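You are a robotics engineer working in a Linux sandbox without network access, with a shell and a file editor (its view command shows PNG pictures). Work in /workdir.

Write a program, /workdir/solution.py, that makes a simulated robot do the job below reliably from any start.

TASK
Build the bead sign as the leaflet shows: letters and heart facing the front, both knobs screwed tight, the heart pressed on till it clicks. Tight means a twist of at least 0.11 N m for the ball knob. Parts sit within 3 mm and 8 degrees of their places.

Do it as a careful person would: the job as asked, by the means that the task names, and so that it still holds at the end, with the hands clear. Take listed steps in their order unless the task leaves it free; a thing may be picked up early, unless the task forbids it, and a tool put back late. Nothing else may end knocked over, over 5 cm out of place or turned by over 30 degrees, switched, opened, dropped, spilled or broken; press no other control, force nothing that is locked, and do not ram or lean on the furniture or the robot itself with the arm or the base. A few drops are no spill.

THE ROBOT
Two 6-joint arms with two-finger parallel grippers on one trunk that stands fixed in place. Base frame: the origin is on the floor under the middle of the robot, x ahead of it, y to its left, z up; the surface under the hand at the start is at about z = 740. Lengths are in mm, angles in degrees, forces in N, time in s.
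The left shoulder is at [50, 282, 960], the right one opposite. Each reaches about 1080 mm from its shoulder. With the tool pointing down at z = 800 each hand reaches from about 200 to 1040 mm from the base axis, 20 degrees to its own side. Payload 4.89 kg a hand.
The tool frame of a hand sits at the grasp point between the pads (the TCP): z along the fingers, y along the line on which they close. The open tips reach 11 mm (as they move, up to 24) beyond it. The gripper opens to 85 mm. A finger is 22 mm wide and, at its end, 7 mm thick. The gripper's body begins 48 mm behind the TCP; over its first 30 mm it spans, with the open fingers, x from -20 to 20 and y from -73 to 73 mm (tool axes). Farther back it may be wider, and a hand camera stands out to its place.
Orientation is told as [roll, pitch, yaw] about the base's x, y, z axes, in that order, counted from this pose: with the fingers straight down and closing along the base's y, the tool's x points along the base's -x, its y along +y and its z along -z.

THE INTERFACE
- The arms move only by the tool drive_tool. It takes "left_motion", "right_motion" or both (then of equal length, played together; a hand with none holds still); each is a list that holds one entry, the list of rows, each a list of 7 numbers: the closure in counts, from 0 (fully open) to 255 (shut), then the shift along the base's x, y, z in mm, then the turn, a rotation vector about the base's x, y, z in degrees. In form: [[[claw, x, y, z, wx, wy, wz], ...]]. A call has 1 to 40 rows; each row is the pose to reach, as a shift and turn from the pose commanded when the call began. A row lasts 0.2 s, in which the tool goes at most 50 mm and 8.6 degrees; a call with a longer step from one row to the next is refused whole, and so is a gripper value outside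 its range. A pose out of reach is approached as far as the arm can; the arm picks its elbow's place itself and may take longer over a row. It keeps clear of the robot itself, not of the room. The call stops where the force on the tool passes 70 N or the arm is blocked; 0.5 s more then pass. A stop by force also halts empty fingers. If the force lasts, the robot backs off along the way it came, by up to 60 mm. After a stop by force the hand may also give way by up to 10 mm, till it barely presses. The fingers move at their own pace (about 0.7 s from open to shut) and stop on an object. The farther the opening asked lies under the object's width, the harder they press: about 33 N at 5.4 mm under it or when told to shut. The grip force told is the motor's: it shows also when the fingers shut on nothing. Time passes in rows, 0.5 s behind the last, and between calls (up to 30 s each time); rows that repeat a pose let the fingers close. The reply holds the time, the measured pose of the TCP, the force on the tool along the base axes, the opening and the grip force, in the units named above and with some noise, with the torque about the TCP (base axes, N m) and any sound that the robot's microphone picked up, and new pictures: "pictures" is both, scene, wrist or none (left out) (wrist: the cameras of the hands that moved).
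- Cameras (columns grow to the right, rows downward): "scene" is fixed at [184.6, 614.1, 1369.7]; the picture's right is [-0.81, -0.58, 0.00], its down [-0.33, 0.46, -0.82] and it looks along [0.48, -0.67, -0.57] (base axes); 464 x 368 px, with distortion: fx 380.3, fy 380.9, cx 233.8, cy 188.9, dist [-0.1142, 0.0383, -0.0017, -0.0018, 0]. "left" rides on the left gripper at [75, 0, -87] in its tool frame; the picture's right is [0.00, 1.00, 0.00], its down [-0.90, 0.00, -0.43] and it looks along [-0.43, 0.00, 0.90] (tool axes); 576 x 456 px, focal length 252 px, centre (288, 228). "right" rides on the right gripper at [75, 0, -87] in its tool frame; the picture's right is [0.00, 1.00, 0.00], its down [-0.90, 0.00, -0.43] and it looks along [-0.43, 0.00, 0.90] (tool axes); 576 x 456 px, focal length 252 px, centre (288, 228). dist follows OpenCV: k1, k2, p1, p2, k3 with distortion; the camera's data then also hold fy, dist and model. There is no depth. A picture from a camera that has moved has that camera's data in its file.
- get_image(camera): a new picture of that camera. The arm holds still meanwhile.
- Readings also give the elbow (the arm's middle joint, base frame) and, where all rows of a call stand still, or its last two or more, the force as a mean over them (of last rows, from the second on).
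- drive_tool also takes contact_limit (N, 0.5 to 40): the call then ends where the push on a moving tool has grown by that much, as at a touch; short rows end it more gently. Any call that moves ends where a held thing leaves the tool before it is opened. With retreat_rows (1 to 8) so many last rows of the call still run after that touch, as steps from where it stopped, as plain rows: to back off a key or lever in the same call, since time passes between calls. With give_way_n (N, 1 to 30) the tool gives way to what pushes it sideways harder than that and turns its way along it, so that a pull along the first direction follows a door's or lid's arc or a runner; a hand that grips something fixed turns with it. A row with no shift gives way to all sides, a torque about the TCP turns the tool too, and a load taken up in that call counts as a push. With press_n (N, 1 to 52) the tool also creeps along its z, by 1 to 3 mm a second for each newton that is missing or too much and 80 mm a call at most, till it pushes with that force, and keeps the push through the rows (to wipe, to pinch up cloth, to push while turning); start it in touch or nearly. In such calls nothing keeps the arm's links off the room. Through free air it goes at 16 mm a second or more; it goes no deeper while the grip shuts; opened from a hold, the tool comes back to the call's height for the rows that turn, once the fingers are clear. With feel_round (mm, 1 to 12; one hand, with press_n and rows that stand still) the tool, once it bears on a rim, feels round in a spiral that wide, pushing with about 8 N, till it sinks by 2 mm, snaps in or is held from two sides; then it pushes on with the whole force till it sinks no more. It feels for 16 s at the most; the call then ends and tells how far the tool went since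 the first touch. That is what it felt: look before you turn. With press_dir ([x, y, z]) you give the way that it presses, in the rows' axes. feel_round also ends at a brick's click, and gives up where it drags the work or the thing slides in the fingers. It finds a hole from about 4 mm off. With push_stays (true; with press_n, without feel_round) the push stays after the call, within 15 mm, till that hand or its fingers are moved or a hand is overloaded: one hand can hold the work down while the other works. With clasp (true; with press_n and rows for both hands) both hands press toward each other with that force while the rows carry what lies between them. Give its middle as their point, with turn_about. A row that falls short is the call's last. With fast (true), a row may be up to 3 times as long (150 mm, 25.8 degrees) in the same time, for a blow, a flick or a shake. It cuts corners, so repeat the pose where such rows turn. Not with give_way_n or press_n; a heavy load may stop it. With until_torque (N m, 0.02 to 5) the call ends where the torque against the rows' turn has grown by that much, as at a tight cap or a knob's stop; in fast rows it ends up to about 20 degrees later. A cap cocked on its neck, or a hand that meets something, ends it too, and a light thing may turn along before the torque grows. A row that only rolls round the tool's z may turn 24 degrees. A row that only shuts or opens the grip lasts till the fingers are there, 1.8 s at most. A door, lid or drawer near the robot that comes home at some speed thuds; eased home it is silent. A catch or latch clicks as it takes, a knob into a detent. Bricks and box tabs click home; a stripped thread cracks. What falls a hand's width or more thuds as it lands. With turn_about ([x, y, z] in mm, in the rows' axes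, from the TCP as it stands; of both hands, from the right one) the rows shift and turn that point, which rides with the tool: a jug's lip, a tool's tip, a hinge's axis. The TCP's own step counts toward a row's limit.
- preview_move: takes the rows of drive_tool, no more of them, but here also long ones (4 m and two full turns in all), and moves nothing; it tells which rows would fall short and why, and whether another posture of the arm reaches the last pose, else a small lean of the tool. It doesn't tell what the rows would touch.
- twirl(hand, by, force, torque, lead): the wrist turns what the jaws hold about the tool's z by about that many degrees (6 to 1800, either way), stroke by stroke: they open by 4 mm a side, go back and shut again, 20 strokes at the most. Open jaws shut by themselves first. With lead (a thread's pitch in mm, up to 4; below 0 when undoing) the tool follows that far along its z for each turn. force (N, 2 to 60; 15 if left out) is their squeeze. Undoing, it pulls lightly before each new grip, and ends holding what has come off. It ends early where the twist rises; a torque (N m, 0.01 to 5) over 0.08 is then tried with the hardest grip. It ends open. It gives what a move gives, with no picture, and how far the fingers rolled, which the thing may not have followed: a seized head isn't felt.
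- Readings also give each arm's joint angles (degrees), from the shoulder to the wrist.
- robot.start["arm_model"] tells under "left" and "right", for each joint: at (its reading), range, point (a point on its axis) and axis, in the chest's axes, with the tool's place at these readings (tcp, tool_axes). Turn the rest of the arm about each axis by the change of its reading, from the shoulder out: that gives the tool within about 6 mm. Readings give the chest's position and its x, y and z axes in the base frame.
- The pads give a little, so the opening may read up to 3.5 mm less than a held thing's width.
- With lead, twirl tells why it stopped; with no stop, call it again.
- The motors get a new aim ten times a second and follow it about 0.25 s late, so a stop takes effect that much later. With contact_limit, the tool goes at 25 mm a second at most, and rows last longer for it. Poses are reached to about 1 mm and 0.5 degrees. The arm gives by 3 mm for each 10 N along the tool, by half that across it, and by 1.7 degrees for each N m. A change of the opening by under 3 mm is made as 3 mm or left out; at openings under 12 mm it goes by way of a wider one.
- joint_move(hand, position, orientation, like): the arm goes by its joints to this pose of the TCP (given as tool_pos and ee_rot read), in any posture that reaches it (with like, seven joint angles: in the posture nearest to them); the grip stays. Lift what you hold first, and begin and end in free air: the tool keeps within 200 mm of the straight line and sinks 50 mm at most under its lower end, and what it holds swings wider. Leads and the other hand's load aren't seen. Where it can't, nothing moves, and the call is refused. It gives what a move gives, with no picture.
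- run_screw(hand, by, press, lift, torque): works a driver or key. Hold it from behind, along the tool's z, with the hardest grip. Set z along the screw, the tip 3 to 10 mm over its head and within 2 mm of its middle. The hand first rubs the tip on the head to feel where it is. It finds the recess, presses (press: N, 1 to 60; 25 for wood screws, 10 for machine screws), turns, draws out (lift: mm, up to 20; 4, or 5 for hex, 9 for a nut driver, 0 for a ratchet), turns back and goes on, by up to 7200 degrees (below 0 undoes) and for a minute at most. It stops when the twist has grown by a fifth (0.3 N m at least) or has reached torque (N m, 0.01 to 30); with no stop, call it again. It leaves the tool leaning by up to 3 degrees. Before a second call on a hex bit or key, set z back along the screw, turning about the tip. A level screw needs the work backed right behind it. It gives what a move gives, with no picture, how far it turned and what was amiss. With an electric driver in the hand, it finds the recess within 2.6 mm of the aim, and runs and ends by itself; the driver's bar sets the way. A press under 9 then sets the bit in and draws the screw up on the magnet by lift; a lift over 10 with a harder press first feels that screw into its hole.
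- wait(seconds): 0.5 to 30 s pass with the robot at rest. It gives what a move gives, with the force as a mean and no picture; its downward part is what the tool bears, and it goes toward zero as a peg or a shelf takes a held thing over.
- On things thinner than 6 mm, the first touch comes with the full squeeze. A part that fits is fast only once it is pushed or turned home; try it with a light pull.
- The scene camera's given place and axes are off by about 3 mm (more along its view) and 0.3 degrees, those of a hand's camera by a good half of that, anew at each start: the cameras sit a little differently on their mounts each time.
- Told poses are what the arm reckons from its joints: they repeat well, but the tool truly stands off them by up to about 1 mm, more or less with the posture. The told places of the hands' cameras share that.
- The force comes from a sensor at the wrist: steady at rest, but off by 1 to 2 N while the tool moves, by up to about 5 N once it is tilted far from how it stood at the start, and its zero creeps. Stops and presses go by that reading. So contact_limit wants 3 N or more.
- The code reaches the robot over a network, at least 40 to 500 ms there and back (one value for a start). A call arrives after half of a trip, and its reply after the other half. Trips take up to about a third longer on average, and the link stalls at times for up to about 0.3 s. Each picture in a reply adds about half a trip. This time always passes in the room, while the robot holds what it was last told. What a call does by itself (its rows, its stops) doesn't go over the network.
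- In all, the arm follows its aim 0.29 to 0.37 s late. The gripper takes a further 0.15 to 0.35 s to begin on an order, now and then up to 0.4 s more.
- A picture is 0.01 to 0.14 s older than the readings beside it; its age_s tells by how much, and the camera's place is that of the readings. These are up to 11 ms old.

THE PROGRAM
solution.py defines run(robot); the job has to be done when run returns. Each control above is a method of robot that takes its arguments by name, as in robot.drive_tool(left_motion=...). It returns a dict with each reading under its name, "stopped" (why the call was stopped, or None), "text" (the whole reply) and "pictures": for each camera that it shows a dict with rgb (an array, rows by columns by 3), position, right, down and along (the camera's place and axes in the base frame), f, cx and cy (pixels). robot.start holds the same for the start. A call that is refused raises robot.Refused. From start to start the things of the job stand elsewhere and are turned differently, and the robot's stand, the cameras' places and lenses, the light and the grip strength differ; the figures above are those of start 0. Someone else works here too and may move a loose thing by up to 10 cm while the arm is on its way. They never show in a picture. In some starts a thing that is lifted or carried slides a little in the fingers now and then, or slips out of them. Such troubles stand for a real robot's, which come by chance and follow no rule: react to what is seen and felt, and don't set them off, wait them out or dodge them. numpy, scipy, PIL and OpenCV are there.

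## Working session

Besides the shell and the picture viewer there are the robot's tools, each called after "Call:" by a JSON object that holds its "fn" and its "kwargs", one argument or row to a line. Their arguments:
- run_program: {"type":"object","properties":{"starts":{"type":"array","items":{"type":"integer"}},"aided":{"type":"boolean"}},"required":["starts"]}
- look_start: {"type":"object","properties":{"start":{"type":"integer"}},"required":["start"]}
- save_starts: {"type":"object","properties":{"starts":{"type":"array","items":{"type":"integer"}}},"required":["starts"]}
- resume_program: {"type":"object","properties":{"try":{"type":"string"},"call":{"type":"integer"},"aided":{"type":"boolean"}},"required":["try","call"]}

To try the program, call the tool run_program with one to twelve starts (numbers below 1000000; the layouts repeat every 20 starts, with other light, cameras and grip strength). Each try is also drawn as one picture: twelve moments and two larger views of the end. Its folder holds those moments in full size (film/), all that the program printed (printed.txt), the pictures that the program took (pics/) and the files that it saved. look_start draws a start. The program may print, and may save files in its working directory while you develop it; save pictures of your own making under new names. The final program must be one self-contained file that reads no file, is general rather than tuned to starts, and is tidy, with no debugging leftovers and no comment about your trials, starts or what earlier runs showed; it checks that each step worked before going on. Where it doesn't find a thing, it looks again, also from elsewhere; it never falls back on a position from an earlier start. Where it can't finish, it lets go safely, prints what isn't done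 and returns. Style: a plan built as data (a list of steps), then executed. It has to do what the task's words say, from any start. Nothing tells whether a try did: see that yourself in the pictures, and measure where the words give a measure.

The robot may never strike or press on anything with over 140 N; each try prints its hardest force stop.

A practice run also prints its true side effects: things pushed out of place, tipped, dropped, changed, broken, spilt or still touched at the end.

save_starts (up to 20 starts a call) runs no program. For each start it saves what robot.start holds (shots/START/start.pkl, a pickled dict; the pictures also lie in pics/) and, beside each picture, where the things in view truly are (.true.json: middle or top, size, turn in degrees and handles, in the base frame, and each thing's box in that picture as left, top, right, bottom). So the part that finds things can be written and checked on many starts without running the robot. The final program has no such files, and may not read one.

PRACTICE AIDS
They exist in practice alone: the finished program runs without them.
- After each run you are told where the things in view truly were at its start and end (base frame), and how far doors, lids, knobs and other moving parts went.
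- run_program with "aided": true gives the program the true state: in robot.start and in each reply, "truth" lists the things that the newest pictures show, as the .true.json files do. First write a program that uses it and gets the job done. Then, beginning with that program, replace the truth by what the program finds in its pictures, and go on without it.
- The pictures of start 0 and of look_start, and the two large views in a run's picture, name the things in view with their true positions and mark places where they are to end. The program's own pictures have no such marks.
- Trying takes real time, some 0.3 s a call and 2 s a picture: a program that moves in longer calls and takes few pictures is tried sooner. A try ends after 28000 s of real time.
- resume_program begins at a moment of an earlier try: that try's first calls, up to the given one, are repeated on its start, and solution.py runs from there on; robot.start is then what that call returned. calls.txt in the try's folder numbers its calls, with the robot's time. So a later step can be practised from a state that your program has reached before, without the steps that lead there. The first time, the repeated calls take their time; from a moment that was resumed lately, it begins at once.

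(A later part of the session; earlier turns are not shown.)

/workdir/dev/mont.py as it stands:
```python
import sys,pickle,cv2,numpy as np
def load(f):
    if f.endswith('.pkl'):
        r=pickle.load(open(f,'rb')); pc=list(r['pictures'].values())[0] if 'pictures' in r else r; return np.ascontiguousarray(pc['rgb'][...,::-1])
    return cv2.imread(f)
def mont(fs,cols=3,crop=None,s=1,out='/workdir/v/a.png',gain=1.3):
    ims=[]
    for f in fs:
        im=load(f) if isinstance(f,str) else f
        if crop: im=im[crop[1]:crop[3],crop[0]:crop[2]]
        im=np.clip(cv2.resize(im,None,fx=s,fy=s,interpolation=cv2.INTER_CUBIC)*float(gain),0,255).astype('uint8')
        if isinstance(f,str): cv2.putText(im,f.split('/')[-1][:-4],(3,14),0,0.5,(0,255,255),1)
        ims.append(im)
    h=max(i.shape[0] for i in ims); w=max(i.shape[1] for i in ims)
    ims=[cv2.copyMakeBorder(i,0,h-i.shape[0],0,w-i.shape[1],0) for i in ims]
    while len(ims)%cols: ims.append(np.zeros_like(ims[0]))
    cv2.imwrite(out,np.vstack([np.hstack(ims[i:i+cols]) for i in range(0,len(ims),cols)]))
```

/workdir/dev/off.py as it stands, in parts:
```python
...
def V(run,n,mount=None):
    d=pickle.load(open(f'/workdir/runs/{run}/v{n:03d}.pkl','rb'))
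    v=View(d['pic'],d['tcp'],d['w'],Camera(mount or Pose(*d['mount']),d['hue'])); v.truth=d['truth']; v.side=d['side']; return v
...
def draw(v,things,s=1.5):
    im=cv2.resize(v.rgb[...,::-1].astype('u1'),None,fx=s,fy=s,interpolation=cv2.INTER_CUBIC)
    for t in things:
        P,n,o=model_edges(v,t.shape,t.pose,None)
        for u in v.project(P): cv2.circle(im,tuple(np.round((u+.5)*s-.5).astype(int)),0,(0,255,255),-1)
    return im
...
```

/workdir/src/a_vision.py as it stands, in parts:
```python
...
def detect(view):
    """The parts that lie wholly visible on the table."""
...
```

```bash
cd /workdir && cat src/b_hand.py
```

```text
# ---------------------------------------------------------------- free space

CELL = 3.0
GRID_X, GRID_Y = np.arange(150, 1200, CELL), np.arange(-900, 750, CELL)
LEVELS = np.array([0.0, 12, 25, 40, 60, 80, 100, 125, 150, 180, 220, 270])


class Room:
    """Heights of all that isn't part of the kit. Space counts as taken until the table is seen through it."""

    def __init__(self):
        self.cells = np.dstack(np.meshgrid(GRID_X, GRID_Y, [TABLE], indexing="ij"))
        self.height = np.full(self.cells.shape[:2], np.inf)

    def carve(self, view, kit):
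        for hue, region in (("table", True), ("blue", self.cells[..., 1] > 0)):
            bare = cv2.morphologyEx((view.hues == HUE_INDEX[hue]).astype(np.uint8), cv2.MORPH_OPEN, np.ones((5, 5)))
            _, labels, stats, _ = cv2.connectedComponentsWithStats(bare)
            bare = (bare > 0) & (stats[labels, cv2.CC_STAT_AREA] > 1500)
            bare = (bare | (cv2.dilate(view.paint(kit), np.ones((11, 11))) > 0)) & (view.margin > 3)
            for level in LEVELS:
                todo = (self.height > level) & region
                clear = view.lookup(bare, view.project(self.cells[todo] + level * UP))
                self.height[todo] = np.where(clear, level, self.height[todo])

    def heights(self):
        """Nothing stands before the table, and what is tall on it (the leaflet) leans away."""
        free, x = self.height == 0, GRID_X[:, None]
        last_free = np.maximum.accumulate(np.where(free, x, -np.inf), axis=0)
        before = np.isinf(last_free) & free.any(axis=0) & (x < 550)
        return np.where(before, 0.0, np.minimum(self.height, 70 + 2.2 * (x - last_free)))


class Space:
    """For each level, the distance to the nearest thing that rises above it; below zero inside one."""

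    def __init__(self, room, solids=()):
        tops = np.zeros(room.height.shape, np.float32)
        for solid in sorted(solids, key=lambda solid: solid[:, 2].max()):
            corners = np.round((solid[:, 1::-1] - (GRID_Y[0], GRID_X[0])) / CELL * 8).astype(np.int32)
            cv2.fillConvexPoly(tops, cv2.convexHull(corners), float(solid[:, 2].max() - TABLE), shift=3)
        tops = np.maximum(tops, room.heights())
        masks = [(tops > level).astype(np.uint8) for level in LEVELS]
        self.distance = CELL * np.array([cv2.distanceTransform(1 - mask, cv2.DIST_L2, 5)
                                         - cv2.distanceTransform(mask, cv2.DIST_L2, 5) for mask in masks])

    def gaps(self, centres, radii):
        level = np.searchsorted(LEVELS, centres[:, 2] - radii - TABLE - 8, side="right") - 1
        i = np.clip(np.round((centres[:, 0] - GRID_X[0]) / CELL), 0, len(GRID_X) - 1).astype(int)
        j = np.clip(np.round((centres[:, 1] - GRID_Y[0]) / CELL), 0, len(GRID_Y) - 1).astype(int)
        return self.distance[np.maximum(level, 0), i, j] - radii


# ---------------------------------------------------------------- the arms

DOWN = np.diag([-1.0, 1.0, -1.0])
UPPER_ARM, FOREARM, ARM_OFFSET, WRIST_LINK, HAND_LENGTH = 425.0, 392.0, 134.0, 100.0, 242.0
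FULL_REACH, FULL_ROLL, WIDE = 810.0, 166.0, 85.0


class Setback(Exception):
    """Something went otherwise than meant."""


def facing(yaw, pitch=0.0, roll=0.0):
    return Rotation.from_euler("xyz", [roll, pitch, yaw], degrees=True).as_matrix() @ DOWN


def lean(tool):
    return angle_between(tool.R[:, 2], -UP)


def apart(a, b):
    """Distance and angle between two poses."""
    return np.linalg.norm(a.p - b.p), np.linalg.norm(turn_vector(a.R @ b.R.T))


@functools.cache
def gripper_balls(opening):
    """Balls (x, y, z, radius) that fill the fingers, and others for the body and the camera."""
    tip, half = tip_reach(opening), opening / 2
    fingers = [(x, side * (half + radius), tip - back, radius) for side in (-1, 1) for x in (-7.5, 0, 7.5)
               for back, radius in ((3.5, 3.5), (15, 6), (33, 7))]
    body = [(x, side * y, z, 12) for side in (-1, 1) for x in (-6, 6)
            for y, z in ((half + 4, tip - 54), (half + 22, tip - 56), (half / 3 + 45, -80))]
    body += [(0, 0, -72, 22), (0, 0, -105, 38), (0, 0, -160, 42), (72, -14, -104, 22), (72, 14, -104, 22)]
    return np.array(fingers, float), np.array(body, float)


class Hand:
    """One arm with its gripper and camera."""

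    def __init__(self, robot, side):
        self.robot, self.side = robot, side
        self.outward = 1 if side == "left" else -1
        self.shoulder = np.array([60.0, 420.0 * self.outward, 960.0])
        self.home = Pose([340, 340 * self.outward, 1060], facing(0))
        self.camera = Camera()
        self.held = None    # the part in the fingers, with its pose in the tool frame
        self.note(robot.start)
        self.aim, self.opening = self.pose, round(self.width)

    def note(self, reply):
        roll, pitch, yaw = reply[f"{self.side}_ee_rot"]
        self.pose = Pose(reply[f"{self.side}_tool_pos"], facing(yaw, pitch, roll))
        self.width = reply[f"{self.side}_gripper_width"]
        self.force = np.array(reply[f"{self.side}_contact_force"])
        self.torque = np.array(reply[f"{self.side}_ft_torque"])

    def load(self):
        return [self.pose(solid) for solid in self.held.solids()] if self.held else []

    # ---- what the arm can do

    def heading(self, tool):
        offset = tool.p - HAND_LENGTH * tool.R[:, 2] - self.shoulder
        aside = math.asin(min(ARM_OFFSET / math.hypot(*offset[:2]), 1.0))
        return bearing(offset) + self.outward * math.degrees(aside)

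    def posture(self, tool):
        """Points along the wrist and forearm, the arm's stretch, and the last joint's angle."""
        heading = math.radians(self.heading(tool))
        across = np.array([-math.sin(heading), math.cos(heading), 0.0])
        link = unit(np.cross(across, tool.R[:, 2]))
        wrist = tool.p - HAND_LENGTH * tool.R[:, 2]
        corner = wrist + WRIST_LINK * link
        end = corner + self.outward * ARM_OFFSET * across
        stretch = np.linalg.norm(end - self.shoulder)
        along = (end - self.shoulder) / stretch
        foot = min((stretch ** 2 + UPPER_ARM ** 2 - FOREARM ** 2) / (2 * stretch), UPPER_ARM)
        elbow = self.shoulder + foot * along + math.sqrt(UPPER_ARM ** 2 - foot ** 2) * np.cross(along, across)
        points = np.array([wrist, corner, *np.linspace(end, elbow, 4)])
        return points, stretch, bearing(link @ tool.R)

    def crowding(self, tool, opening, space):
        """Grows as the arm or its load nears an obstacle; about 10 at a touch."""
        fingers, body = gripper_balls(opening)
        groups = [(tool(fingers[:, :3]), fingers[:, 3], 9), (tool(body[:, :3]), body[:, 3], 16),
                  (self.posture(tool)[0], 55.0, 25)]
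        if min((centres[:, 2] - radii).min() for centres, radii, _ in groups) < TABLE + 1:
            return math.inf
        if self.held:
            groups.append(((tool @ self.held.pose)(self.held.shape.probes), 0.0, 12))
        return sum(10 * max(1 - space.gaps(centres, radii).min() / wanted, 0) ** 2
                   for centres, radii, wanted in groups)

    def strain(self, tool, opening, space):
        """How awkward a pose is; infinite out of reach."""
        _, stretch, roll = self.posture(tool)
        if not 260 < stretch < FULL_REACH or abs(roll) > FULL_ROLL or lean(tool) > 80:
            return math.inf
        return self.crowding(tool, opening, space) + (max(stretch - 740, 0) / 50) ** 2 + (roll / 130) ** 2

    def effort(self, tool):
        """A small cost for being far from a pose."""
        distance, angle = apart(self.aim, tool)
        return distance / 1000 + min(angle, 60) / 150

    def within_reach(self, tool):
        while self.posture(tool)[1] > FULL_REACH - 4:
            tool = tool.shifted(4 * unit((self.shoulder - tool.p) * (1, 1, 0)))
        return tool

    def route(self, stops, step, swing=6.0):
        """Poses along straight legs between stops, never turning through the last joint's limit."""
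        def angles(pose):
            roll, pitch, yaw = Rotation.from_matrix(pose.R @ DOWN).as_euler("xyz", degrees=True)
            heading = self.heading(pose)
            return np.array([heading + wrap(yaw - heading), pitch, roll])

        poses = []
        for start, end in zip(stops, stops[1:]):
            first, last = angles(start), angles(end)
            count = math.ceil(max(np.linalg.norm(end.p - start.p) / step, np.linalg.norm(last - first) / swing))
            poses += [Pose(start.p + (end.p - start.p) * k / count, facing(*(first + (last - first) * k / count)))
                      for k in range(1, count + 1)]
        return poses or [stops[-1]]

    # ---- moving

    def drive(self, poses, **options):
        """One call. Keeps track of the commanded pose, and notices a lost load."""
        closure = 255 * (1 - self.opening / WIDE)
        rows = [[float(v) for v in (closure, *(pose.p - self.aim.p), *turn_vector(pose.R @ self.aim.R.T))]
                for pose in poses]
        reply = self.robot.drive_tool(**{f"{self.side}_motion": [rows]}, **options)
        self.note(reply)
        aim = poses[-1]
        if reply["stopped"]:
            aim = min(self.route([self.aim, *poses], 0.3, 0.3), key=lambda pose: sum(apart(pose, self.pose)))
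        distance, angle = apart(self.pose, aim)
        trust = 1.0 if distance > 1.5 or angle > 1.0 else 0.15
        self.aim = Pose(aim.p + trust * (self.pose.p - aim.p), turn(trust * turn_vector(self.pose.R @ aim.R.T)) @ aim.R)
        if self.held and self.width < self.held.shape.width / 3:
            kind, self.held = self.held.kind, None
            raise Setback(f"the {kind} slipped out of the fingers")
        return reply

    def move(self, *stops, step=35.0):
        poses = self.route([self.aim, *stops], step)
        for first in range(0, len(poses), 20):
            chunk = poses[first:first + 20]
            reply = self.drive(chunk + chunk[-1:])
            if reply["stopped"]:
                raise Setback(f"the {self.side} arm was stopped: {reply['stopped']}")
        if apart(self.pose, stops[-1])[0] > 10:
            raise Setback(f"the {self.side} arm fell short")

    def feel(self, goal, limit, step=4.0):
        """Goes straight toward a pose until something pushes back; tells whether it did."""
        poses = self.route([self.aim, goal], max(step, apart(self.aim, goal)[0] / 38))
        return bool(self.drive(poses, contact_limit=limit)["stopped"])

    def travel(self, goal, space):
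        """Goes up, across and down to a pose by the least crowded of a few ways."""
        start, best = self.aim, (math.inf, [goal])
        for rise in (0, 40, 80, 120, 170, 230):
            z = max(start.p[2], goal.p[2]) + rise
            first, last = (self.within_reach(pose.shifted((z - pose.p[2]) * UP)) for pose in (start, goal))
            halfway = self.route([first, last], 20)
            halfway = halfway[len(halfway) // 2]
            for back in (0, 90, 180):
                penalty = rise / 60 + back / 60
                if penalty >= best[0] or z > 1130:
                    continue
                stops = [first, halfway.shifted([-back, 0, 0]), last, goal]
                poses = self.route([start, *stops[:3]], 20, 12)[1:] or [last]
                cost = penalty + max(self.crowding(pose, self.opening, space) for pose in poses)
                best = min(best, (cost, stops), key=lambda way: way[0])
        self.move(*best[1])

    def overfly(self, goal):
        """Goes straight up to the height of a pose that is above everything, then across."""
        self.rise(max(goal.p[2] - self.aim.p[2], 0), goal)

    def rise(self, height, *onward):
        self.move(self.within_reach(self.aim.shifted(height * UP)), *onward)

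    def set_fingers(self, opening):
        if opening != self.opening:
            self.opening = opening
            self.drive([self.aim] * 3)

    def release(self):
        width, self.held = self.width, None
        self.set_fingers(min(round(width + 12), WIDE))

    def picture(self):
        reply = self.drive([self.aim] * 2, pictures="wrist")
        return View(reply["pictures"][self.side], self.pose.p, self.width, self.camera)
```

```bash
cd /workdir && cat src/c_job.py
```

```text
# ---------------------------------------------------------------- choosing grasps

STANDOFF = Pose([0, 0, -60])


@dataclass
class Move:
    """A way to carry a part: it is taken at pick and held at grip (tool frame) on its way to goal."""
    cost: float = math.inf
    hand: Hand = None
    pick: Pose = None
    grip: Pose = None
    goal: Pose = None


def alike(thing):
    """All poses that mean the same for a part."""
    spins = {BEAD: range(0, 360, 15), KNOB: range(0, 360, 15), RAIL: (0, 180), HEART: (0, 180)}
    flips = (0, 180) if thing.shape is BEAD else (0,)
    return [Pose(thing.pose.p, thing.pose.R @ turn([0, flip, 0]) @ turn([0, 0, spin]))
            for flip in flips for spin in spins.get(thing.shape, (0,))]


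def grasps(shape, pose, axes, pitches):
    """Tool poses with the fingers closing along those of the part's axes that are level."""
    for closing in (sign * pose.R[:, axis] for axis in axes for sign in (1, -1)):
        if abs(closing[2]) > 0.1:
            continue
        for pitch in pitches:
            R = facing(bearing(closing) - 90, pitch)
            aside = np.clip(-10 * R[2, 0], -5, 5)     # toward the pads' lower corner
            depth = (pose.p[2] - TABLE - 2.5 - (11 - abs(aside)) * abs(R[2, 0])) / -R[2, 2]
            yield Pose(pose.p - R @ (aside, 0, tip_reach(shape.width) - min(shape.bite, depth)), R)


def approach_opening(shape):
    return round(shape.width + 16)


# ---------------------------------------------------------------- what stands where

SURVEY = [("right", 540, -260), ("right", 760, -260), ("right", 760, -60), ("right", 580, -40),
          ("left", 560, 200), ("left", 740, 200)]
SURVEY_HEIGHT = 1060


class Bench:
    """The two hands and what they have seen."""

    def __init__(self, robot):
        self.robot = robot
        self.hands = {side: Hand(robot, side) for side in ("left", "right")}
        self.room = Room()
        self.base = None
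        self.loose = []     # parts on the table
        self.built = []     # parts on the base, posed in its frame

    def mounted(self):
        return [self.base.pose(solid) for thing in self.built for solid in thing.solids()]

    def solids(self, without=None):
        solids = [solid for thing in self.loose if thing is not without for solid in thing.solids()]
        if self.base and self.base is not without:
            solids += self.base.solids() + [self.base.pose(rod) for rod in RODS] + self.mounted()
        return solids

    def space(self, without=None):
        return Space(self.room, self.solids(without))

    def send_home(self, hand):
        if apart(hand.aim, hand.home)[0] > 20:
            hand.overfly(hand.home)

    def make_way_for(self, hand):
        for other in self.hands.values():
            if other is not hand:
                self.send_home(other)

    def bring(self, hand, tool):
        self.make_way_for(hand)
        hand.travel(tool, self.space())

    # ---- looking

    def look(self, hand):
        """Takes a picture and brings the list of loose parts up to date."""
        view = hand.picture()
        hidden = view.paint(self.mounted() + hand.load())
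        for new in detect(view):
            if new.shape is BASE:
                self.base = self.base or new
            elif not view.lookup(hidden, view.project(new.pose.p)):
                self.enter(new)
        for thing in list(self.loose):
            if thing.view is not view and not view.lookup(hidden, view.project(thing.pose.p)):
                self.recheck(thing, view)
        for thing in self.loose + [self.base]:
            if thing and thing.shape in (BLOCK, BASE) and not thing.read and (thing.view is view or thing is self.base):
                read_front(view, thing, self.solids(thing))
        return view

    def enter(self, new):
        same = [thing for thing in self.loose if thing.kind == new.kind]
        for old in same:
            if np.linalg.norm(old.pose.p - new.pose.p) < 14:
                if new.shape is BLOCK:
                    new.pose = min(open_sides(new).values(), key=lambda pose: apart(pose, old.pose)[1])
                old.pose, old.score, old.view = new.pose, new.score, new.view
                return
        self.loose.append(new)
        missing = KINDS[new.kind][2] - sum(thing.kind == new.kind for thing in self.built)
        if len(same) >= missing:
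            self.loose.remove(min(same + [new], key=lambda thing: (thing.view is new.view, thing.score)))

    def recheck(self, thing, view):
        """For a part that wasn't made out where it is believed to be."""
        core = thing.pose(0.5 * thing.shape.points)
        if view.share(core, "table") > 0.6:
            self.loose.remove(thing)
        elif view.share(core, KINDS[thing.kind][1]) > 0.6:
            pose, agreeing = fit([view], thing.kind, thing.pose, ON_TABLE, screens=self.solids(thing))
            if agreeing > 0.55:
                thing.pose, thing.view = pose, view

    def sweep(self, enough, yaws):
        """Looks over the table from above until it has seen enough."""
        for yaw, (side, x, y) in itertools.product(yaws, SURVEY):
            if enough():
                return
            hand = self.hands[side]
            self.make_way_for(hand)
            hand.set_fingers(WIDE)
            hand.overfly(hand.within_reach(Pose([x, y, SURVEY_HEIGHT], facing(yaw, 10))))
            view = self.look(hand)
            self.room.carve(view, self.solids())

    def survey(self):
        self.sweep(lambda: False, (0,))
        self.sweep(lambda: self.base, (60, -60))
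        if not self.base:
            raise Setback("the base is not to be seen")

    def calibrate(self, side):
        """Learns how a hand's camera sits on its mount, from views all round the base."""
        hand, views = self.hands[side], []
        self.make_way_for(hand)
        centre = hand.within_reach(Pose([*self.base.pose.p[:2], 1040], facing(0)))
        for yaw, z in ((-135, 1040), (-90, 965), (-30, 1040), (30, 965), (90, 1040), (135, 965)):
            self.bring(hand, Pose([*centre.p[:2], z], facing(hand.heading(centre) + yaw)))
            views.append(self.look(hand))
        pose, agreeing = fit(views, "base", self.base.pose, ON_TABLE, (8, 5, 3, 2, 2, 2), calibrate=True)
        if agreeing < 0.6:
            hand.camera.mount, self.base = CAMERA_MOUNT, None
            self.survey()
            raise Setback("the pictures of the base disagree")
        self.base.pose = pose

    def read(self, thing):
        """Looks at one more side of the base or of a block, the one that is easiest to see."""
        space, looks = self.space(), []
        face = front_face(thing.kind)[0].mean(axis=0)
        for pose, hand, askew, pitch, height in itertools.product(
                open_sides(thing).values(), self.hands.values(), (0, -30, 30), (-25, -10), (120, 180)):
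            tool = Pose(pose(face) + height * UP, facing(bearing(pose.R[:, 1]) + askew, pitch))
            cost = hand.strain(tool, hand.opening, space) + abs(askew) / 30 + pitch / 10 + height / 100
            looks.append((cost + hand.effort(tool) + 3 * self.chance.random(), hand, tool))
        _, hand, tool = min(looks, key=lambda look: look[0])
        self.bring(hand, tool)
        self.look(hand)

    chance = np.random.default_rng(0)

    def read_base(self):
        for _ in range(6):
            if self.base.read:
                return
            self.read(self.base)
        raise Setback("the hearts on the base are not to be seen")

    def find(self, kind):
        def candidates():
            return [thing for thing in self.loose if thing.kind == kind]

        self.sweep(candidates, (0, 60, -60))
        if not candidates():
            raise Setback(f"no {kind} is to be seen")
        return min(candidates(), key=lambda thing: np.linalg.norm(thing.pose.p - self.base.pose.p))

    # ---- fetching

    def best_move(self, thing, goals, around, at_goal, headroom, steepest, axes=(1,)):
        """The least awkward way to take a part to one of the goals, each of which has a cost of its own."""
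        best, opening = Move(), approach_opening(thing.shape)
        pitches = range(-50, 51, 10) if steepest > 10 else (0,)
        for hand, pose in itertools.product(self.hands.values(), alike(thing)):
            for pick in grasps(thing.shape, pose, axes, pitches):
                grip, cost = pick.inverse() @ pose, None
                for goal, extra in goals:
                    place = goal @ grip.inverse()
                    if lean(place) > steepest or abs(place.R[2, 1]) > 0.1:
                        continue
                    if cost is None:
                        cost = hand.effort(pick) + lean(pick) / 15 + (lean(pick) / 30) ** 2 + max(
                            hand.strain(tool, opening, around) for tool in (pick, pick @ STANDOFF))
                    if cost + extra < best.cost:
                        total = cost + extra + (lean(place) / 45) ** 2 + max(
                            hand.strain(tool, opening, at_goal) for tool in (place, place.shifted(headroom * UP)))
                        if total < best.cost:
                            best = Move(total, hand, pick, grip, goal)
        return best

    def free_spot(self, space):
        """The place on the table, in easy reach of both hands, that is farthest from everything."""
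        x, y = np.meshgrid(GRID_X, GRID_Y, indexing="ij")
        room = np.minimum(space.distance[0], 90) + np.minimum(space.distance[4], 150) / 3
        room -= np.hypot(x - 520, y) / 10 + 1e3 * ((x < 440) | (x > 720) | (np.abs(y) > 300))
        spot = np.unravel_index(room.argmax(), room.shape)
        return x[spot], y[spot]

    def choose(self, thing, step):
        """The move that takes a part to its seat, or else to a place where it is better to take."""
        seat, around, bare = self.base.pose @ step.seat, self.space(thing), Space(self.room)

        def direct(part):
            return self.best_move(part, [(seat, 0)], around, bare, step.hover, 75 if part.shape is HEART else 5)

        move = direct(thing)
        if move.cost < 8:
            return move, True
        spot, goals = self.free_spot(around), []
        for yaw in range(0, 360, 45):
            R = turn([0, 0, yaw]) @ (HEART_LYING if thing.shape is HEART else np.eye(3))
            goal = thing.shape.resting(spot, R)
            goals.append((goal, 3 + direct(Thing(thing.kind, goal)).cost))
        detour = self.best_move(thing, goals, around, around, 60, 55, (0, 1) if thing.shape is BLOCK else (1,))
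        if math.isinf(min(move.cost, detour.cost)):
            raise Setback(f"the {thing.kind} is out of reach")
        return (move, True) if move.cost <= detour.cost else (detour, False)

    def grasp(self, thing, move):
        hand = move.hand
        hand.move(move.pick @ STANDOFF)
        if hand.feel(move.pick, 7) and apart(hand.pose, move.pick)[0] > 2.5:
            hand.rise(60)
            raise Setback(f"the fingers met something on their way to the {thing.kind}")
        hand.set_fingers(0)
        if not -5 < hand.width - thing.shape.width < 2:
            hand.release()
            hand.rise(60)
            raise Setback(f"the fingers missed the {thing.kind}")
        self.loose.remove(thing)
        hand.held = Thing(thing.kind, move.grip.shifted((0, 0, hand.pose.p[2] - move.pick.p[2])), read=True)
        hand.rise(55)

    def put_down(self, hand, goal):
        tool = goal @ hand.held.pose.inverse()
        self.bring(hand, tool.shifted(55 * UP))
        hand.feel(tool.shifted(-3 * UP), 3, 2)
        self.loose.append(Thing(hand.held.kind, goal, read=hand.held.read))
        hand.release()
        hand.move(hand.aim @ STANDOFF)

    def fetch(self, step):
        """Picks up a part for a step, from a fresh close look, and returns the hand that holds it."""
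        view = None
        for _ in range(20):
            thing = self.find(step.kind)
            if thing.shape is BLOCK and not thing.read:
                self.read(thing)
                continue
            move, direct = self.choose(thing, step)
            hand, above = move.hand, move.pick @ STANDOFF
            distance, angle = apart(hand.aim, above)
            if view is None or thing.view is not view or distance > 15 or angle > 16:
                hand.set_fingers(approach_opening(thing.shape))
                self.bring(hand, above)
                view = self.look(hand)
                if thing.view is not view and thing in self.loose:
                    self.loose.remove(thing)
                continue
            self.grasp(thing, move)
            if direct:
                return hand
            self.put_down(hand, move.goal)
        raise Setback(f"the {step.kind} could not be picked up")

    # ---- mounting

    def sight_base(self, hand, view):
        """Fits the base anew; returns its pose as this picture has it."""
        pose, agreeing = fit([view], "base", self.base.pose, (1.5, 1.5, 1, 0.15, 0.15, 1), (3, 2.5, 2, 2),
                             screens=self.mounted() + hand.load())
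        if agreeing < 0.5:
            raise Setback("the base is not where it was")
        self.base.pose = BASE.resting(pose.p, turn([0, 0, pose.yaw]))
        return pose

    def sight_load(self, hand, view):
        held = hand.held
        pose, agreeing = fit([view], held.kind, view.tool @ held.pose, (2, 0.5, 0.25, 0.3, 0.5, 0.3), (4, 3, 2, 2), axes=view.tool.R)
        if agreeing < 0.5:
            raise Setback(f"the {held.kind} sits askew in the fingers")
        held.pose = view.tool.inverse() @ pose

    def line_up(self, hand, step):
        """Measures the base and the held part in one picture; returns the tool's pose at the seat."""
        tool = self.base.pose @ step.seat @ hand.held.pose.inverse()
        aside = tool.R @ {RAIL: (0, -45 * np.sign(tool.R[0, 1]), 0), BLOCK: (-18, 0, 0)}.get(hand.held.shape, (0, 0, 0))
        self.bring(hand, tool.shifted(step.hover * UP + aside))
        view = hand.picture()
        self.sight_load(hand, view)
        seat = self.sight_base(hand, view) @ step.seat
        seat = Pose(seat(step.entry * UP) - step.entry * UP, (self.base.pose @ step.seat).R)
        return seat

    def engage(self, hand, seat, entry, depth):
        """Taps the held part on the tips below it, at the likeliest place each time, till it goes on by depth.

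        Returns the tool's pose at the seat as found.
        """
        held = hand.held
        holes = np.array([(x, 0, -held.shape.foot) for x in (ROD_X[::3] if held.shape is RAIL else [0])])
        errors = self.chance.standard_t(4, (2000, 3)) * (0.7, 0.7, 0.2 if held.shape is RAIL else 0)
        errors[0] = 0
        guesses = [Pose(seat.p + (x, y, 0), turn([0, 0, twist]) @ seat.R) for x, y, twist in errors]
        spots = np.array([guess(holes)[:, :2] for guess in guesses])
        fits = np.linalg.norm(spots[:400, None] - spots, axis=3).max(axis=2) < 0.6
        belief, best = np.ones(len(spots)), 0
        for _ in range(16):
            tool = guesses[best] @ held.pose.inverse()
            hand.move(tool.shifted((entry + 4) * UP))
            if not hand.feel(tool.shifted((entry - depth) * UP), 4, 1.5):
                return tool
            miss = np.linalg.norm(spots - (hand.pose @ held.pose)(holes)[:, :2], axis=2).max(axis=1)
            on_shoulder = hand.pose.p[2] < tool.p[2] + entry - 4
            belief *= np.interp(miss, (0.3, 0.7, 1.2, 1.6), (0.1, 1, 1, 0.05) if on_shoulder else (0.02, 0.1, 0.8, 1))
            best = (fits @ belief).argmax()
            hand.rise(tool.p[2] + entry + 2 - hand.aim.p[2])
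        hand.rise(20)
        raise Setback(f"the {held.kind} would not go on")

    def check_seated(self, hand, step):
        view = self.look(hand)
        seat = self.sight_base(hand, view) @ step.seat
        pose, agreeing = fit([view], step.kind, seat, (1, 1, 5, 0.3, 0.3, 5))
        if agreeing < 0.4 or apart(pose, seat)[0] > 5:
            raise Setback(f"the {step.kind} is not in its place")
        self.built.append(Thing(step.kind, step.seat))

    def thread(self, step):
        hand = self.fetch(step)
        tool = self.engage(hand, self.line_up(hand, step), step.entry, 13)
        palm_clear = TABLE + step.tip - 43 - tool.p[2]
        end = tool.shifted(max(palm_clear, -1) * UP)
        for _ in range(5):
            if not hand.feel(end, 6) or hand.pose.p[2] < end.p[2] + 3.5:
                break
            end = end.shifted((hand.pose.p - end.p + 0.2 * hand.force) * (1, 1, 0))
        hand.release()
        hand.move(tool.shifted(step.hover * UP))
        self.check_seated(hand, step)

    def screw_on(self, step):
        hand = self.fetch(step)
        tool = self.line_up(hand, step)
        raise NotImplementedError

    def press_on(self, step):
        raise NotImplementedError

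    def clear_hands(self):
        for hand in self.hands.values():
            self.send_home(hand)


# ---------------------------------------------------------------- the plan

@dataclass
class Seat:
    """A part's place on the base: its underside at (x, 0, z), on a rod or peg that ends at tip."""
    kind: str
    x: float
    z: float
    tip: float
    yaw: float = 0.0

    @property
    def seat(self):
        return Pose([self.x, 0, self.z + KINDS[self.kind][0].foot], turn([0, 0, self.yaw]))

    @property
    def entry(self):
        """How far above its seat the part meets the tip."""
        return self.tip - self.z

    @property
    def hover(self):
        return max(ROD_TOP) + 25 - self.z


def row(kinds, z):
    return [(Bench.thread, Seat(kind, x, z, tip)) for kind, x, tip in zip(kinds, ROD_X, ROD_TOP)]


RAIL_LEVEL = BASE_HEIGHT + 2 * BEAD_HEIGHT + BLOCK_SIZE
TOP_LEVEL = RAIL_LEVEL + RAIL_HEIGHT

PLAN = [
    (Bench.survey,),
    (Bench.calibrate, "left"),
    (Bench.calibrate, "right"),
    (Bench.read_base,),
    *row(("red bead", "beige bead", "beige bead", "red bead"), BASE_HEIGHT),
    *row(("L block", "O block", "V block", "E block"), BASE_HEIGHT + BEAD_HEIGHT),
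    *row(("pink bead", "white bead", "white bead", "pink bead"), BASE_HEIGHT + BEAD_HEIGHT + BLOCK_SIZE),
    (Bench.thread, Seat("rail", 0, RAIL_LEVEL, ROD_TOP[0])),
    (Bench.screw_on, Seat("knob", ROD_X[0], TOP_LEVEL, ROD_TOP[0])),
    (Bench.screw_on, Seat("knob", ROD_X[3], TOP_LEVEL, ROD_TOP[3])),
    (Bench.press_on, Seat("heart", 0, TOP_LEVEL, TOP_LEVEL + PEG_HEIGHT, 90)),
    (Bench.clear_hands,),
]


def run(robot):
    bench = Bench(robot)
    for action, *arguments in PLAN:
        action(bench, *arguments)
```

```bash
cd /workdir && cat dev/hooks.py dev/off.py dev/build.py dev/lg.sh dev/x2.py; ls runs runs/013_start0 | head -120; cat shots/0/*.true.json 2>/dev/null | head -5; ls shots/0 shots/0/pics
```

```text
# ================= DEV HOOKS (not in the final build)
import pickle as _pk, time as _tm, traceback as _tb, sys as _sys, os as _os
np.set_printoptions(precision=1, suppress=True, linewidth=200)
_LOG = open('log.txt', 'w'); _S = dict(calls=0, n=0, truth={}, clock=0, t0=_tm.process_time())
def L(*a):
    print(*a, file=_LOG, flush=True)
def _ps(p):
    e = Rotation.from_matrix(p.R).as_euler('xyz', degrees=True); return f'{p.p} r{e}'
def _ts(p):
    e = Rotation.from_matrix(p.R @ DOWN).as_euler('xyz', degrees=True); return f'{p.p} r{e}'
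class _Proxy:
    def __init__(s, r): s._r = r; s.start = r.start; s.Refused = r.Refused
    def __getattr__(s, name):
        def call(**kw):
            _S['calls'] += 1
            rep = getattr(s._r, name)(**kw); _S['clock'] = rep.get('clock', _S['clock']); _S['rep'] = rep
            side = kw.get('hand') or ('left' if 'left_motion' in kw else 'right')
            opts = {k: v for k, v in kw.items() if 'motion' not in k}
            rows = kw.get(side + '_motion', [[]])[0]
            extra = [l for l in rep['text'].split('\n') if l and not l.startswith(('clock', 'left_', 'right_', 'chest', 'left joints', 'right joints'))]
            if side + '_tool_pos' in rep:
                L(f"   #{_S['calls']} t{_S['clock']:.0f} {name[:5]} {side[0]} n{len(rows)} {opts or ''} p{np.array(rep[side+'_tool_pos'])} r{np.array(rep[side+'_ee_rot'])} F{np.array(rep[side+'_contact_force'])} Tz{rep[side+'_ft_torque'][2]:.3f} w{rep[side+'_gripper_width']}", ' | '.join(extra)[:400])
            if rep.get('truth'): _S['tr'] = rep['truth']
            return rep
        return call
_pic = Hand.picture
def _picture(self):
    v = _pic(self); _S['n'] += 1; v.n = _S['n']; rep = _S['rep']
    _pk.dump(dict(pic={k: x for k, x in rep['pictures'][self.side].items()}, tcp=self.pose.p, w=self.width, side=self.side, mount=(self.camera.mount.p, self.camera.mount.R), hue=self.camera.table_hue, truth=rep.get('truth')), open(f'v{v.n:03d}.pkl', 'wb'))
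    L(f'   view {v.n}')
    return v
Hand.picture = _picture
_fit = fit; _FITS = []
def fit(views, kind, pose, slack, *a, **kw):
    out, ag = _fit(views, kind, pose, slack, *a, **kw)
    who = _sys._getframe(1).f_code.co_name
    if who not in ('detect', 'match_blob', 'recheck'):
        ax = kw.get('axes'); ax = np.eye(3) if ax is None else ax
        L(f'   fit[{who}] {kind} v{getattr(views[-1],"n",0)} ag {ag:.2f} d{np.round((out.p-pose.p)@ax,2).tolist()} w{np.round(turn_vector(out.R@pose.R.T)@ax,2).tolist()} -> {_ps(out)}')
        _FITS.append((getattr(views[-1], 'n', 0), kind, out.p, out.R, who)); _pk.dump(_FITS, open('fits.pkl', 'wb'))
        if kw.get('calibrate'):
            d = CAMERA_MOUNT.inverse() @ views[0].camera.mount; L('   mount', np.round(d.p, 2).tolist(), np.round(turn_vector(d.R), 2).tolist())
    return out, ag
_lk = likeness
def likeness(view, points, pattern):
    s = _lk(view, points, pattern); f = _sys._getframe(1).f_locals
    if s > 0.2: L(f"   like {f['thing'].kind} {f.get('yaw')} sq{f.get('squareness',0):.2f} {s:.2f}")
    return s
def _wrap(name, show=None):
    f = getattr(Bench, name)
    def g(self, *a, **k):
        r = f(self, *a, **k)
        L(' ', name, show(self, a, r) if show else '')
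        return r
    g.__name__ = name; setattr(Bench, name, g)
_wrap('choose', lambda b, a, r: f'{a[0].kind} {_ps(a[0].pose)} cost {r[0].cost:.1f} {r[0].hand.side} pick {_ts(r[0].pick)} direct {r[1]}')
_wrap('line_up', lambda b, a, r: f'{_ps(r)} held {_ps(a[0].held.pose)}')
_wrap('look', lambda b, a, r: ' '.join(f"{t.kind.replace(' bead','').replace(' block','')}{'+' if t.read else ''}" for t in b.loose if t.view is r) + f' /{len(b.loose)}')
_si = Setback.__init__
def _sinit(self, *a):
    _si(self, *a); L('!! SETBACK', *a); _S.setdefault('setbacks', []).append(f"#{_S['calls']} {a[0][:70]}")
Setback.__init__ = _sinit
def _dump(b):
    P = lambda p: (p.p, p.R); T = lambda t: t and (t.kind, P(t.pose), t.score, t.read)
    return dict(hands={s: (P(h.camera.mount), h.camera.table_hue, h.opening, P(h.aim), T(h.held)) for s, h in b.hands.items()}, room=b.room.height.astype('f2'), base=T(b.base), loose=[T(t) for t in b.loose], built=[T(t) for t in b.built])
def _restore(b, d):
    T = lambda t: t and Thing(t[0], Pose(*t[1]), t[2], read=t[3])
    for s, (m, hue, op, aim, held) in d['hands'].items():
        h = b.hands[s]; h.camera.mount = Pose(*m); h.camera.table_hue = hue; h.opening = op; h.aim = Pose(*aim); h.held = T(held)
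    b.room.height = d['room'].astype(float); b.base = T(d['base']); b.loose = [T(t) for t in d['loose']]; b.built = [T(t) for t in d['built']]
def _step(i, action):
    def g(b, *a):
        _pk.dump(_dump(b), open(f"state_{i:02d}_{_S['calls']}.pkl", 'wb'))
        L(f"== step {i} {action.__name__} {a} call {_S['calls']} t{_S['clock']:.0f}")
        return action(b, *a)
    g.__name__ = action.__name__; g.__doc__ = action.__doc__
    return g
_run = run
def run(robot):
    global PLAN
    PLAN = [(_step(i, s[0]), *s[1:]) for i, s in enumerate(PLAN)][_FIRST:_LAST]
    if _STATE:
        import base64, zlib
        init = Bench.__init__
        def init2(self, r):
            init(self, r); _restore(self, _pk.loads(zlib.decompress(base64.b64decode(_STATE))))
        Bench.__init__ = init2; _S['calls'] = _CALL
    try:
        _run(_Proxy(robot))
    except Exception:
        L(_tb.format_exc()); print(_tb.format_exc()[-500:])
    print('calls', _S['calls'], 'clock', _S['clock'], 'cpu', round(_tm.process_time() - _S['t0']), 'setbacks', _S.get('setbacks'))
import sys,pickle,glob,json; sys.path[:0]=['/workdir/dev']
from sol import *
from mont import mont
np.set_printoptions(precision=2,suppress=True,linewidth=170)
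def V(run,n,mount=None):
    d=pickle.load(open(f'/workdir/runs/{run}/v{n:03d}.pkl','rb'))
    v=View(d['pic'],d['tcp'],d['w'],Camera(mount or Pose(*d['mount']),d['hue'])); v.truth=d['truth']; v.side=d['side']; return v
class FakeRobot:
    start=pickle.load(open('/workdir/shots/0/start.pkl','rb'))
def B(run,step):
    d=pickle.load(open(sorted(glob.glob(f'/workdir/runs/{run}/state_{step:02d}_*.pkl'))[0],'rb')); b=Bench(FakeRobot())
    T=lambda t: t and Thing(t[0],Pose(*t[1]),t[2],read=t[3])
    for s,(m,hue,op,aim,held) in d['hands'].items():
        h=b.hands[s]; h.camera.mount=Pose(*m); h.camera.table_hue=hue; h.opening=op; h.aim=Pose(*aim); h.held=T(held)
    b.room.height=d['room'].astype(float); b.base=T(d['base']); b.loose=[T(t) for t in d['loose']]; b.built=[T(t) for t in d['built']]
    return b
def draw(v,things,s=1.5):
    im=cv2.resize(v.rgb[...,::-1].astype('u1'),None,fx=s,fy=s,interpolation=cv2.INTER_CUBIC)
    for t in things:
        P,n,o=model_edges(v,t.shape,t.pose,None)
        for u in v.project(P): cv2.circle(im,tuple(np.round((u+.5)*s-.5).astype(int)),0,(0,255,255),-1)
    return im
def show(run,ns,s=1,crop=None,cols=3,fits=True,gain=1.2):
    F=pickle.load(open(f'/workdir/runs/{run}/fits.pkl','rb')) if fits else []; ims=[]
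    for n in ns:
        im=draw(V(run,n),[Thing(k,Pose(p,R)) for m,k,p,R,w in F if m==n],s)
        if crop: im=np.ascontiguousarray(im[int(crop[1]*s):int(crop[3]*s),int(crop[0]*s):int(crop[2]*s)])
        cv2.putText(im,str(n),(3,14),0,.5,(0,255,255)); ims.append(im)
    mont(ims,min(cols,len(ims)),gain=gain)
def hmap(b):
    h=np.clip(b.room.heights(),0,300); im=cv2.applyColorMap((h*255/300).astype('u1'),cv2.COLORMAP_JET)
    for s in b.solids(): cv2.polylines(im,[cv2.convexHull(np.round((s[:,1::-1]-(GRID_Y[0],GRID_X[0]))/CELL).astype('i4'))],True,(255,255,255))
    return np.ascontiguousarray(im[::-1,::-1])
"""build.py final | build.py [last=N] [run=DIR step=I] [extra=file]"""
import sys,glob,base64,zlib
a=dict(x.split('=') for x in sys.argv[1:] if '=' in x)
s=''.join(open(f).read() for f in sorted(glob.glob('/workdir/src/?_*.py')))
if 'final' not in sys.argv:
    first,state,call=0,None,0
    if 'run' in a:
        first=int(a['step']); f=sorted(glob.glob(f"/workdir/runs/{a['run']}/state_{first:02d}_*.pkl"),key=lambda f:int(f[:-4].split('_')[-1]))[0]
        call=int(f[:-4].split('_')[-1]); state=base64.b64encode(zlib.compress(open(f,'rb').read())).decode(); print('resume',a['run'],'at call',call)
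    if 'extra' in a: s+=open(a['extra']).read()
    s+=f"\n_FIRST,_LAST,_STATE,_CALL={first},{a.get('last')},{state!r},{call}\n"+open('/workdir/dev/hooks.py').read()
else:
    open('/workdir/solution.py','w').write(s)
open('/workdir/solution.py','w').write(s); open('/workdir/dev/sol.py','w').write(''.join(open(f).read() for f in sorted(glob.glob('/workdir/src/?_*.py'))))
compile(s,'solution.py','exec'); print('ok',s.count('\n'))
#!/bin/bash
# lg.sh RUN [pattern] : filtered log
grep -E "${2:-fit|mount|like|==|choose|line_up|contact|!!|twirl|Error|File}" /workdir/runs/$1/log.txt | cut -c1-${3:-190}

def _screw(self, step):
    hand = self.fetch(step)
    seat = self.line_up(hand, step)
    tool = seat @ hand.held.pose.inverse()
    for d in [(0,1),(0,2),(0,3),(0,-1),(0,-2),(0,-3),(1,0),(-1,0),(0,0)] if step.x<0 else [(0,0)]:
        trial = tool.shifted([*d,0])
        hand.move(trial.shifted((step.entry + 5) * UP))
        st=hand.feel(trial.shifted(-1 * UP), 4, 1)
        L('PROBE',d,st,np.round(hand.pose.p-tool.p,1),hand.force)
        if d!=(0,0): hand.move(hand.aim.shifted((tool.p[2]+step.entry+5-hand.aim.p[2])*UP))
    hand.held=None
    for i in range(4):
        r=self.robot.twirl(hand=hand.side,by=720,force=15,torque=0.16,lead=1.0)
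        hand.note(r); hand.aim=hand.pose; L('TW',r['stopped'],hand.pose.p-tool.p, [k for k in r if not k.startswith(('left','right'))]); L(r['text'])
        if r['stopped']: break
    hand.opening=round(hand.width); hand.set_fingers(46)
    hand.move(tool.shifted(step.hover * UP))
    self.check_seated(hand, step)
PLAN=[(_screw,s[1]) if s[0] is Bench.screw_on else s for s in PLAN]
runs:
002_start1
003_start0
004_start0
005_start11
005_start13
005_start17
005_start19
005_start2
005_start3
005_start7
005_start8
006_start0
007_start3
008_start0
009_start0
010_start0
011_start0
012_start0
013_start0

runs/013_start0:
calls.txt
film
film.png
fits.pkl
log.txt
pics
printed.txt
solution.py
state_14_239.pkl
state_15_254.pkl
state_16_271.pkl
v001.pkl
v002.pkl
v003.pkl
v004.pkl
v005.pkl
v006.pkl
v007.pkl
v008.pkl
v009.pkl
v010.pkl
v011.pkl
v012.pkl
v013.pkl
shots/0:
pics
start.pkl

shots/0/pics:
000_left.json
000_left.png
000_left.true.json
000_right.json
000_right.png
000_right.true.json
000_scene.json
000_scene.png
000_scene.true.json
```

```bash
cd /workdir && sed -n '/== step 16/,$p' runs/013_start0/log.txt | cut -c1-220 | head -50; python3 - <<'E'
import sys; sys.path.insert(0,'dev')
from off import *
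ims=[]
for n in (10,11,12,13):
    v=V('013_start0',n); d=detect(v)
    print(n,[(t.kind,t.pose.p,round(t.pose.yaw,1),round(t.score,2)) for t in d if t.kind=='rail'])
    ims.append(draw(v,d,1))
mont(ims,2)
E
```

```text
== step 16 thread (Seat(kind='rail', x=0, z=124.0, tip=147.0, yaw=0.0),) call 271 t637
  choose rail [ 517.6 -182.8  747.2] r[ 0.  -0.  88.5] cost 0.9 right pick [ 517.6 -182.8  765.8] r[ 0.   0.  88.5] direct True
   #272 t639 drive r n3  p[ 659.5 -157.4  936.9] r[ 0.   0.  90.1] F[ 0.  -0.1 -0.9] Tz-0.030 w47.6 
   #273 t642 drive r n10  p[ 517.9 -182.7  825.8] r[ 0.1  0.1 88.8] F[ 0.3  0.1 -0.1] Tz0.010 w47.6 
   #274 t643 drive r n2 {'pictures': 'wrist'} p[ 518.  -182.7  826. ] r[ 0.1  0.1 88.8] F[0.3 0.  0.1] Tz0.000 w47.6 
   view 7
  look rail /4
  choose rail [ 516.8 -204.5  746.9] r[-0.  -0.  88.5] cost 0.7 right pick [ 516.8 -204.5  765.8] r[ 0.   0.  88.5] direct True
   #275 t645 drive r n3  p[ 516.7 -204.5  826.1] r[ 0.1  0.1 88.8] F[ 0.3  0.2 -0.5] Tz0.000 w47.6 
   #276 t646 drive r n2 {'pictures': 'wrist'} p[ 516.6 -204.4  826.1] r[ 0.1  0.1 88.8] F[ 0.2  0.3 -0.6] Tz0.000 w47.6 
   view 8
  look rail /4
  choose rail [ 517.2 -180.8  746.6] r[ 0.  -0.  88.6] cost 0.7 right pick [ 517.2 -180.8  765.8] r[ 0.   0.  88.6] direct True
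   #277 t648 drive r n3  p[ 517.2 -180.2  825.5] r[ 0.1  0.1 88.3] F[ 0.4 -0.7 -0.5] Tz-0.020 w47.6 
   #278 t649 drive r n2 {'pictures': 'wrist'} p[ 517.3 -180.4  825.5] r[ 0.1  0.1 88.3] F[ 0.3 -0.6 -0.1] Tz-0.020 w47.6 
   view 9
  look rail /4
  choose rail [ 516.6 -205.5  747.2] r[ 0.  -0.  88.6] cost 0.7 right pick [ 516.6 -205.5  765.8] r[ 0.   0.  88.6] direct True
   #279 t650 drive r n3  p[ 516.6 -205.6  825.3] r[ 0.1  0.1 88.3] F[ 0.   0.4 -0.4] Tz-0.010 w47.6 
   #280 t652 drive r n2 {'pictures': 'wrist'} p[ 516.6 -205.4  825.2] r[ 0.1  0.1 88.3] F[ 0.   0.3 -0.5] Tz-0.010 w47.6 
   view 10
  look rail /4
  choose rail [ 517.3 -176.2  748.1] r[ 0.  -0.  88.6] cost 0.7 right pick [ 517.3 -176.2  766.3] r[ 0.   0.  88.6] direct True
   #281 t653 drive r n3  p[ 517.  -176.   826.4] r[-0.3 -0.2 88.8] F[ 0.2 -0.5 -0.5] Tz-0.010 w47.6 
   #282 t654 drive r n2 {'pictures': 'wrist'} p[ 516.9 -176.1  826.5] r[-0.3 -0.2 88.8] F[ 0.  -0.5 -0.5] Tz-0.020 w47.6 
   view 11
  look rail /4
  choose rail [ 516.4 -211.   746.9] r[-0.  -0.  88.6] cost 0.7 right pick [ 516.4 -211.   765.8] r[ 0.   0.  88.6] direct True
   #283 t656 drive r n3  p[ 516.7 -210.9  825.8] r[ 0.1  0.  88.3] F[ 0.1  0.3 -0.5] Tz-0.010 w47.6 
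   #284 t657 drive r n2 {'pictures': 'wrist'} p[ 516.7 -210.8  825.8] r[ 0.1  0.  88.3] F[ 0.2  0.4 -0.5] Tz0.000 w47.6 
   view 12
  look rail /4
  choose rail [ 516.4 -211.   747. ] r[-0.  -0.  88.5] cost 0.7 right pick [ 516.4 -211.   765.8] r[ 0.   0.  88.5] direct True
   #285 t658 drive r n2  p[ 516.7 -210.8  825.8] r[ 0.1  0.  88.3] F[ 0.2  0.3 -0.4] Tz-0.020 w47.6 
   #286 t662 drive r n16 {'contact_limit': 7} p[ 516.7 -211.2  765.6] r[ 0.1  0.  88.3] F[ 0.  -0.1 -0.1] Tz0.000 w47.6 
   #287 t664 drive r n3  p[ 516.6 -211.2  765.5] r[ 0.1  0.  88.5] F[ 0.1 -0.1 -0.1] Tz-0.030 w32.0 
   #288 t666 drive r n3  p[ 516.8 -211.   821.1] r[ 0.1  0.1 88.5] F[ 0.1 -0.1 -1.4] Tz-0.020 w32.0 
   #289 t669 drive r n12  p[614.8 -59.4 937.5] r[ 0.1 -0.1 90. ] F[-0.2 -0.3 -1.2] Tz-0.020 w32.0 
   #290 t670 drive r n2 {'pictures': 'wrist'} p[614.8 -59.6 937.7] r[ 0.1 -0.1 90. ] F[ 0.  -0.4 -1.3] Tz-0.020 w32.0 
   view 13
   fit[sight_load] rail v13 ag 0.82 d[-0.82, 0.09, -0.01] w[-0.0, -0.04, -0.2] -> [614.7 -58.8 919.2] r[ -0.1   0.  -89.8]
   fit[sight_base] base v13 ag 0.90 d[0.36, -0.63, -0.73] w[0.06, -0.06, 0.04] -> [660.1 -59.4 739.3] r[  0.1   0.1 -89.8]
  line_up [659.9 -59.6 870.3] r[  0.    0.  -89.8] held [-0.8  0.1 18.5] r[180.   -0.   -0.2]
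   #291 t672 drive r n3  p[660.1 -60.6 915.4] r[ 0.1 -0.1 90. ] F[-0.6 -0.3 -1.1] Tz-0.010 w32.0 
   #292 t674 drive r n12 {'contact_limit': 4} p[660.1 -60.4 905.9] r[ 0.  -0.5 90. ] F[ 0.  -0.2  0.7] Tz-0.020 w32.0 stopped in row 10 (right hand): the force on the tool changed by as much as was asked; the commanded p
   #293 t676 drive r n2  p[659.9 -60.4 913.8] r[-0.2 -0.1 90. ] F[ 0.2 -0.2 -1.2] Tz-0.020 w32.0 
   #294 t677 drive r n2  p[660.  -60.4 915.6] r[-0.3 -0.1 90. ] F[ 0.  -0.3 -1.6] Tz-0.010 w32.0 
   #295 t679 drive r n12 {'contact_limit': 4} p[660.1 -60.4 905.8] r[-0.3 -0.5 90.1] F[-0.1 -0.2  0.2] Tz0.020 w32.0 stopped in row 10 (right hand): the force on the tool changed by as much as was asked; the commanded po
   #296 t680 drive r n2  p[659.8 -60.4 913.7] r[ 0.1 -0.1 90.1] F[ 0.2 -0.1 -1.6] Tz-0.020 w32.0 
   #297 t682 drive r n2  p[660.  -60.5 915.9] r[ 0.1 -0.1 90.1] F[ 0.  -0.1 -1.3] Tz-0.010 w32.0 
10 [('rail', array([ 517.31, -176.22,  748.06]), 88.6, np.float64(0.87))]
11 [('rail', array([ 516.39, -211.04,  746.88]), 88.6, np.float64(0.89))]
12 []
13 []
```

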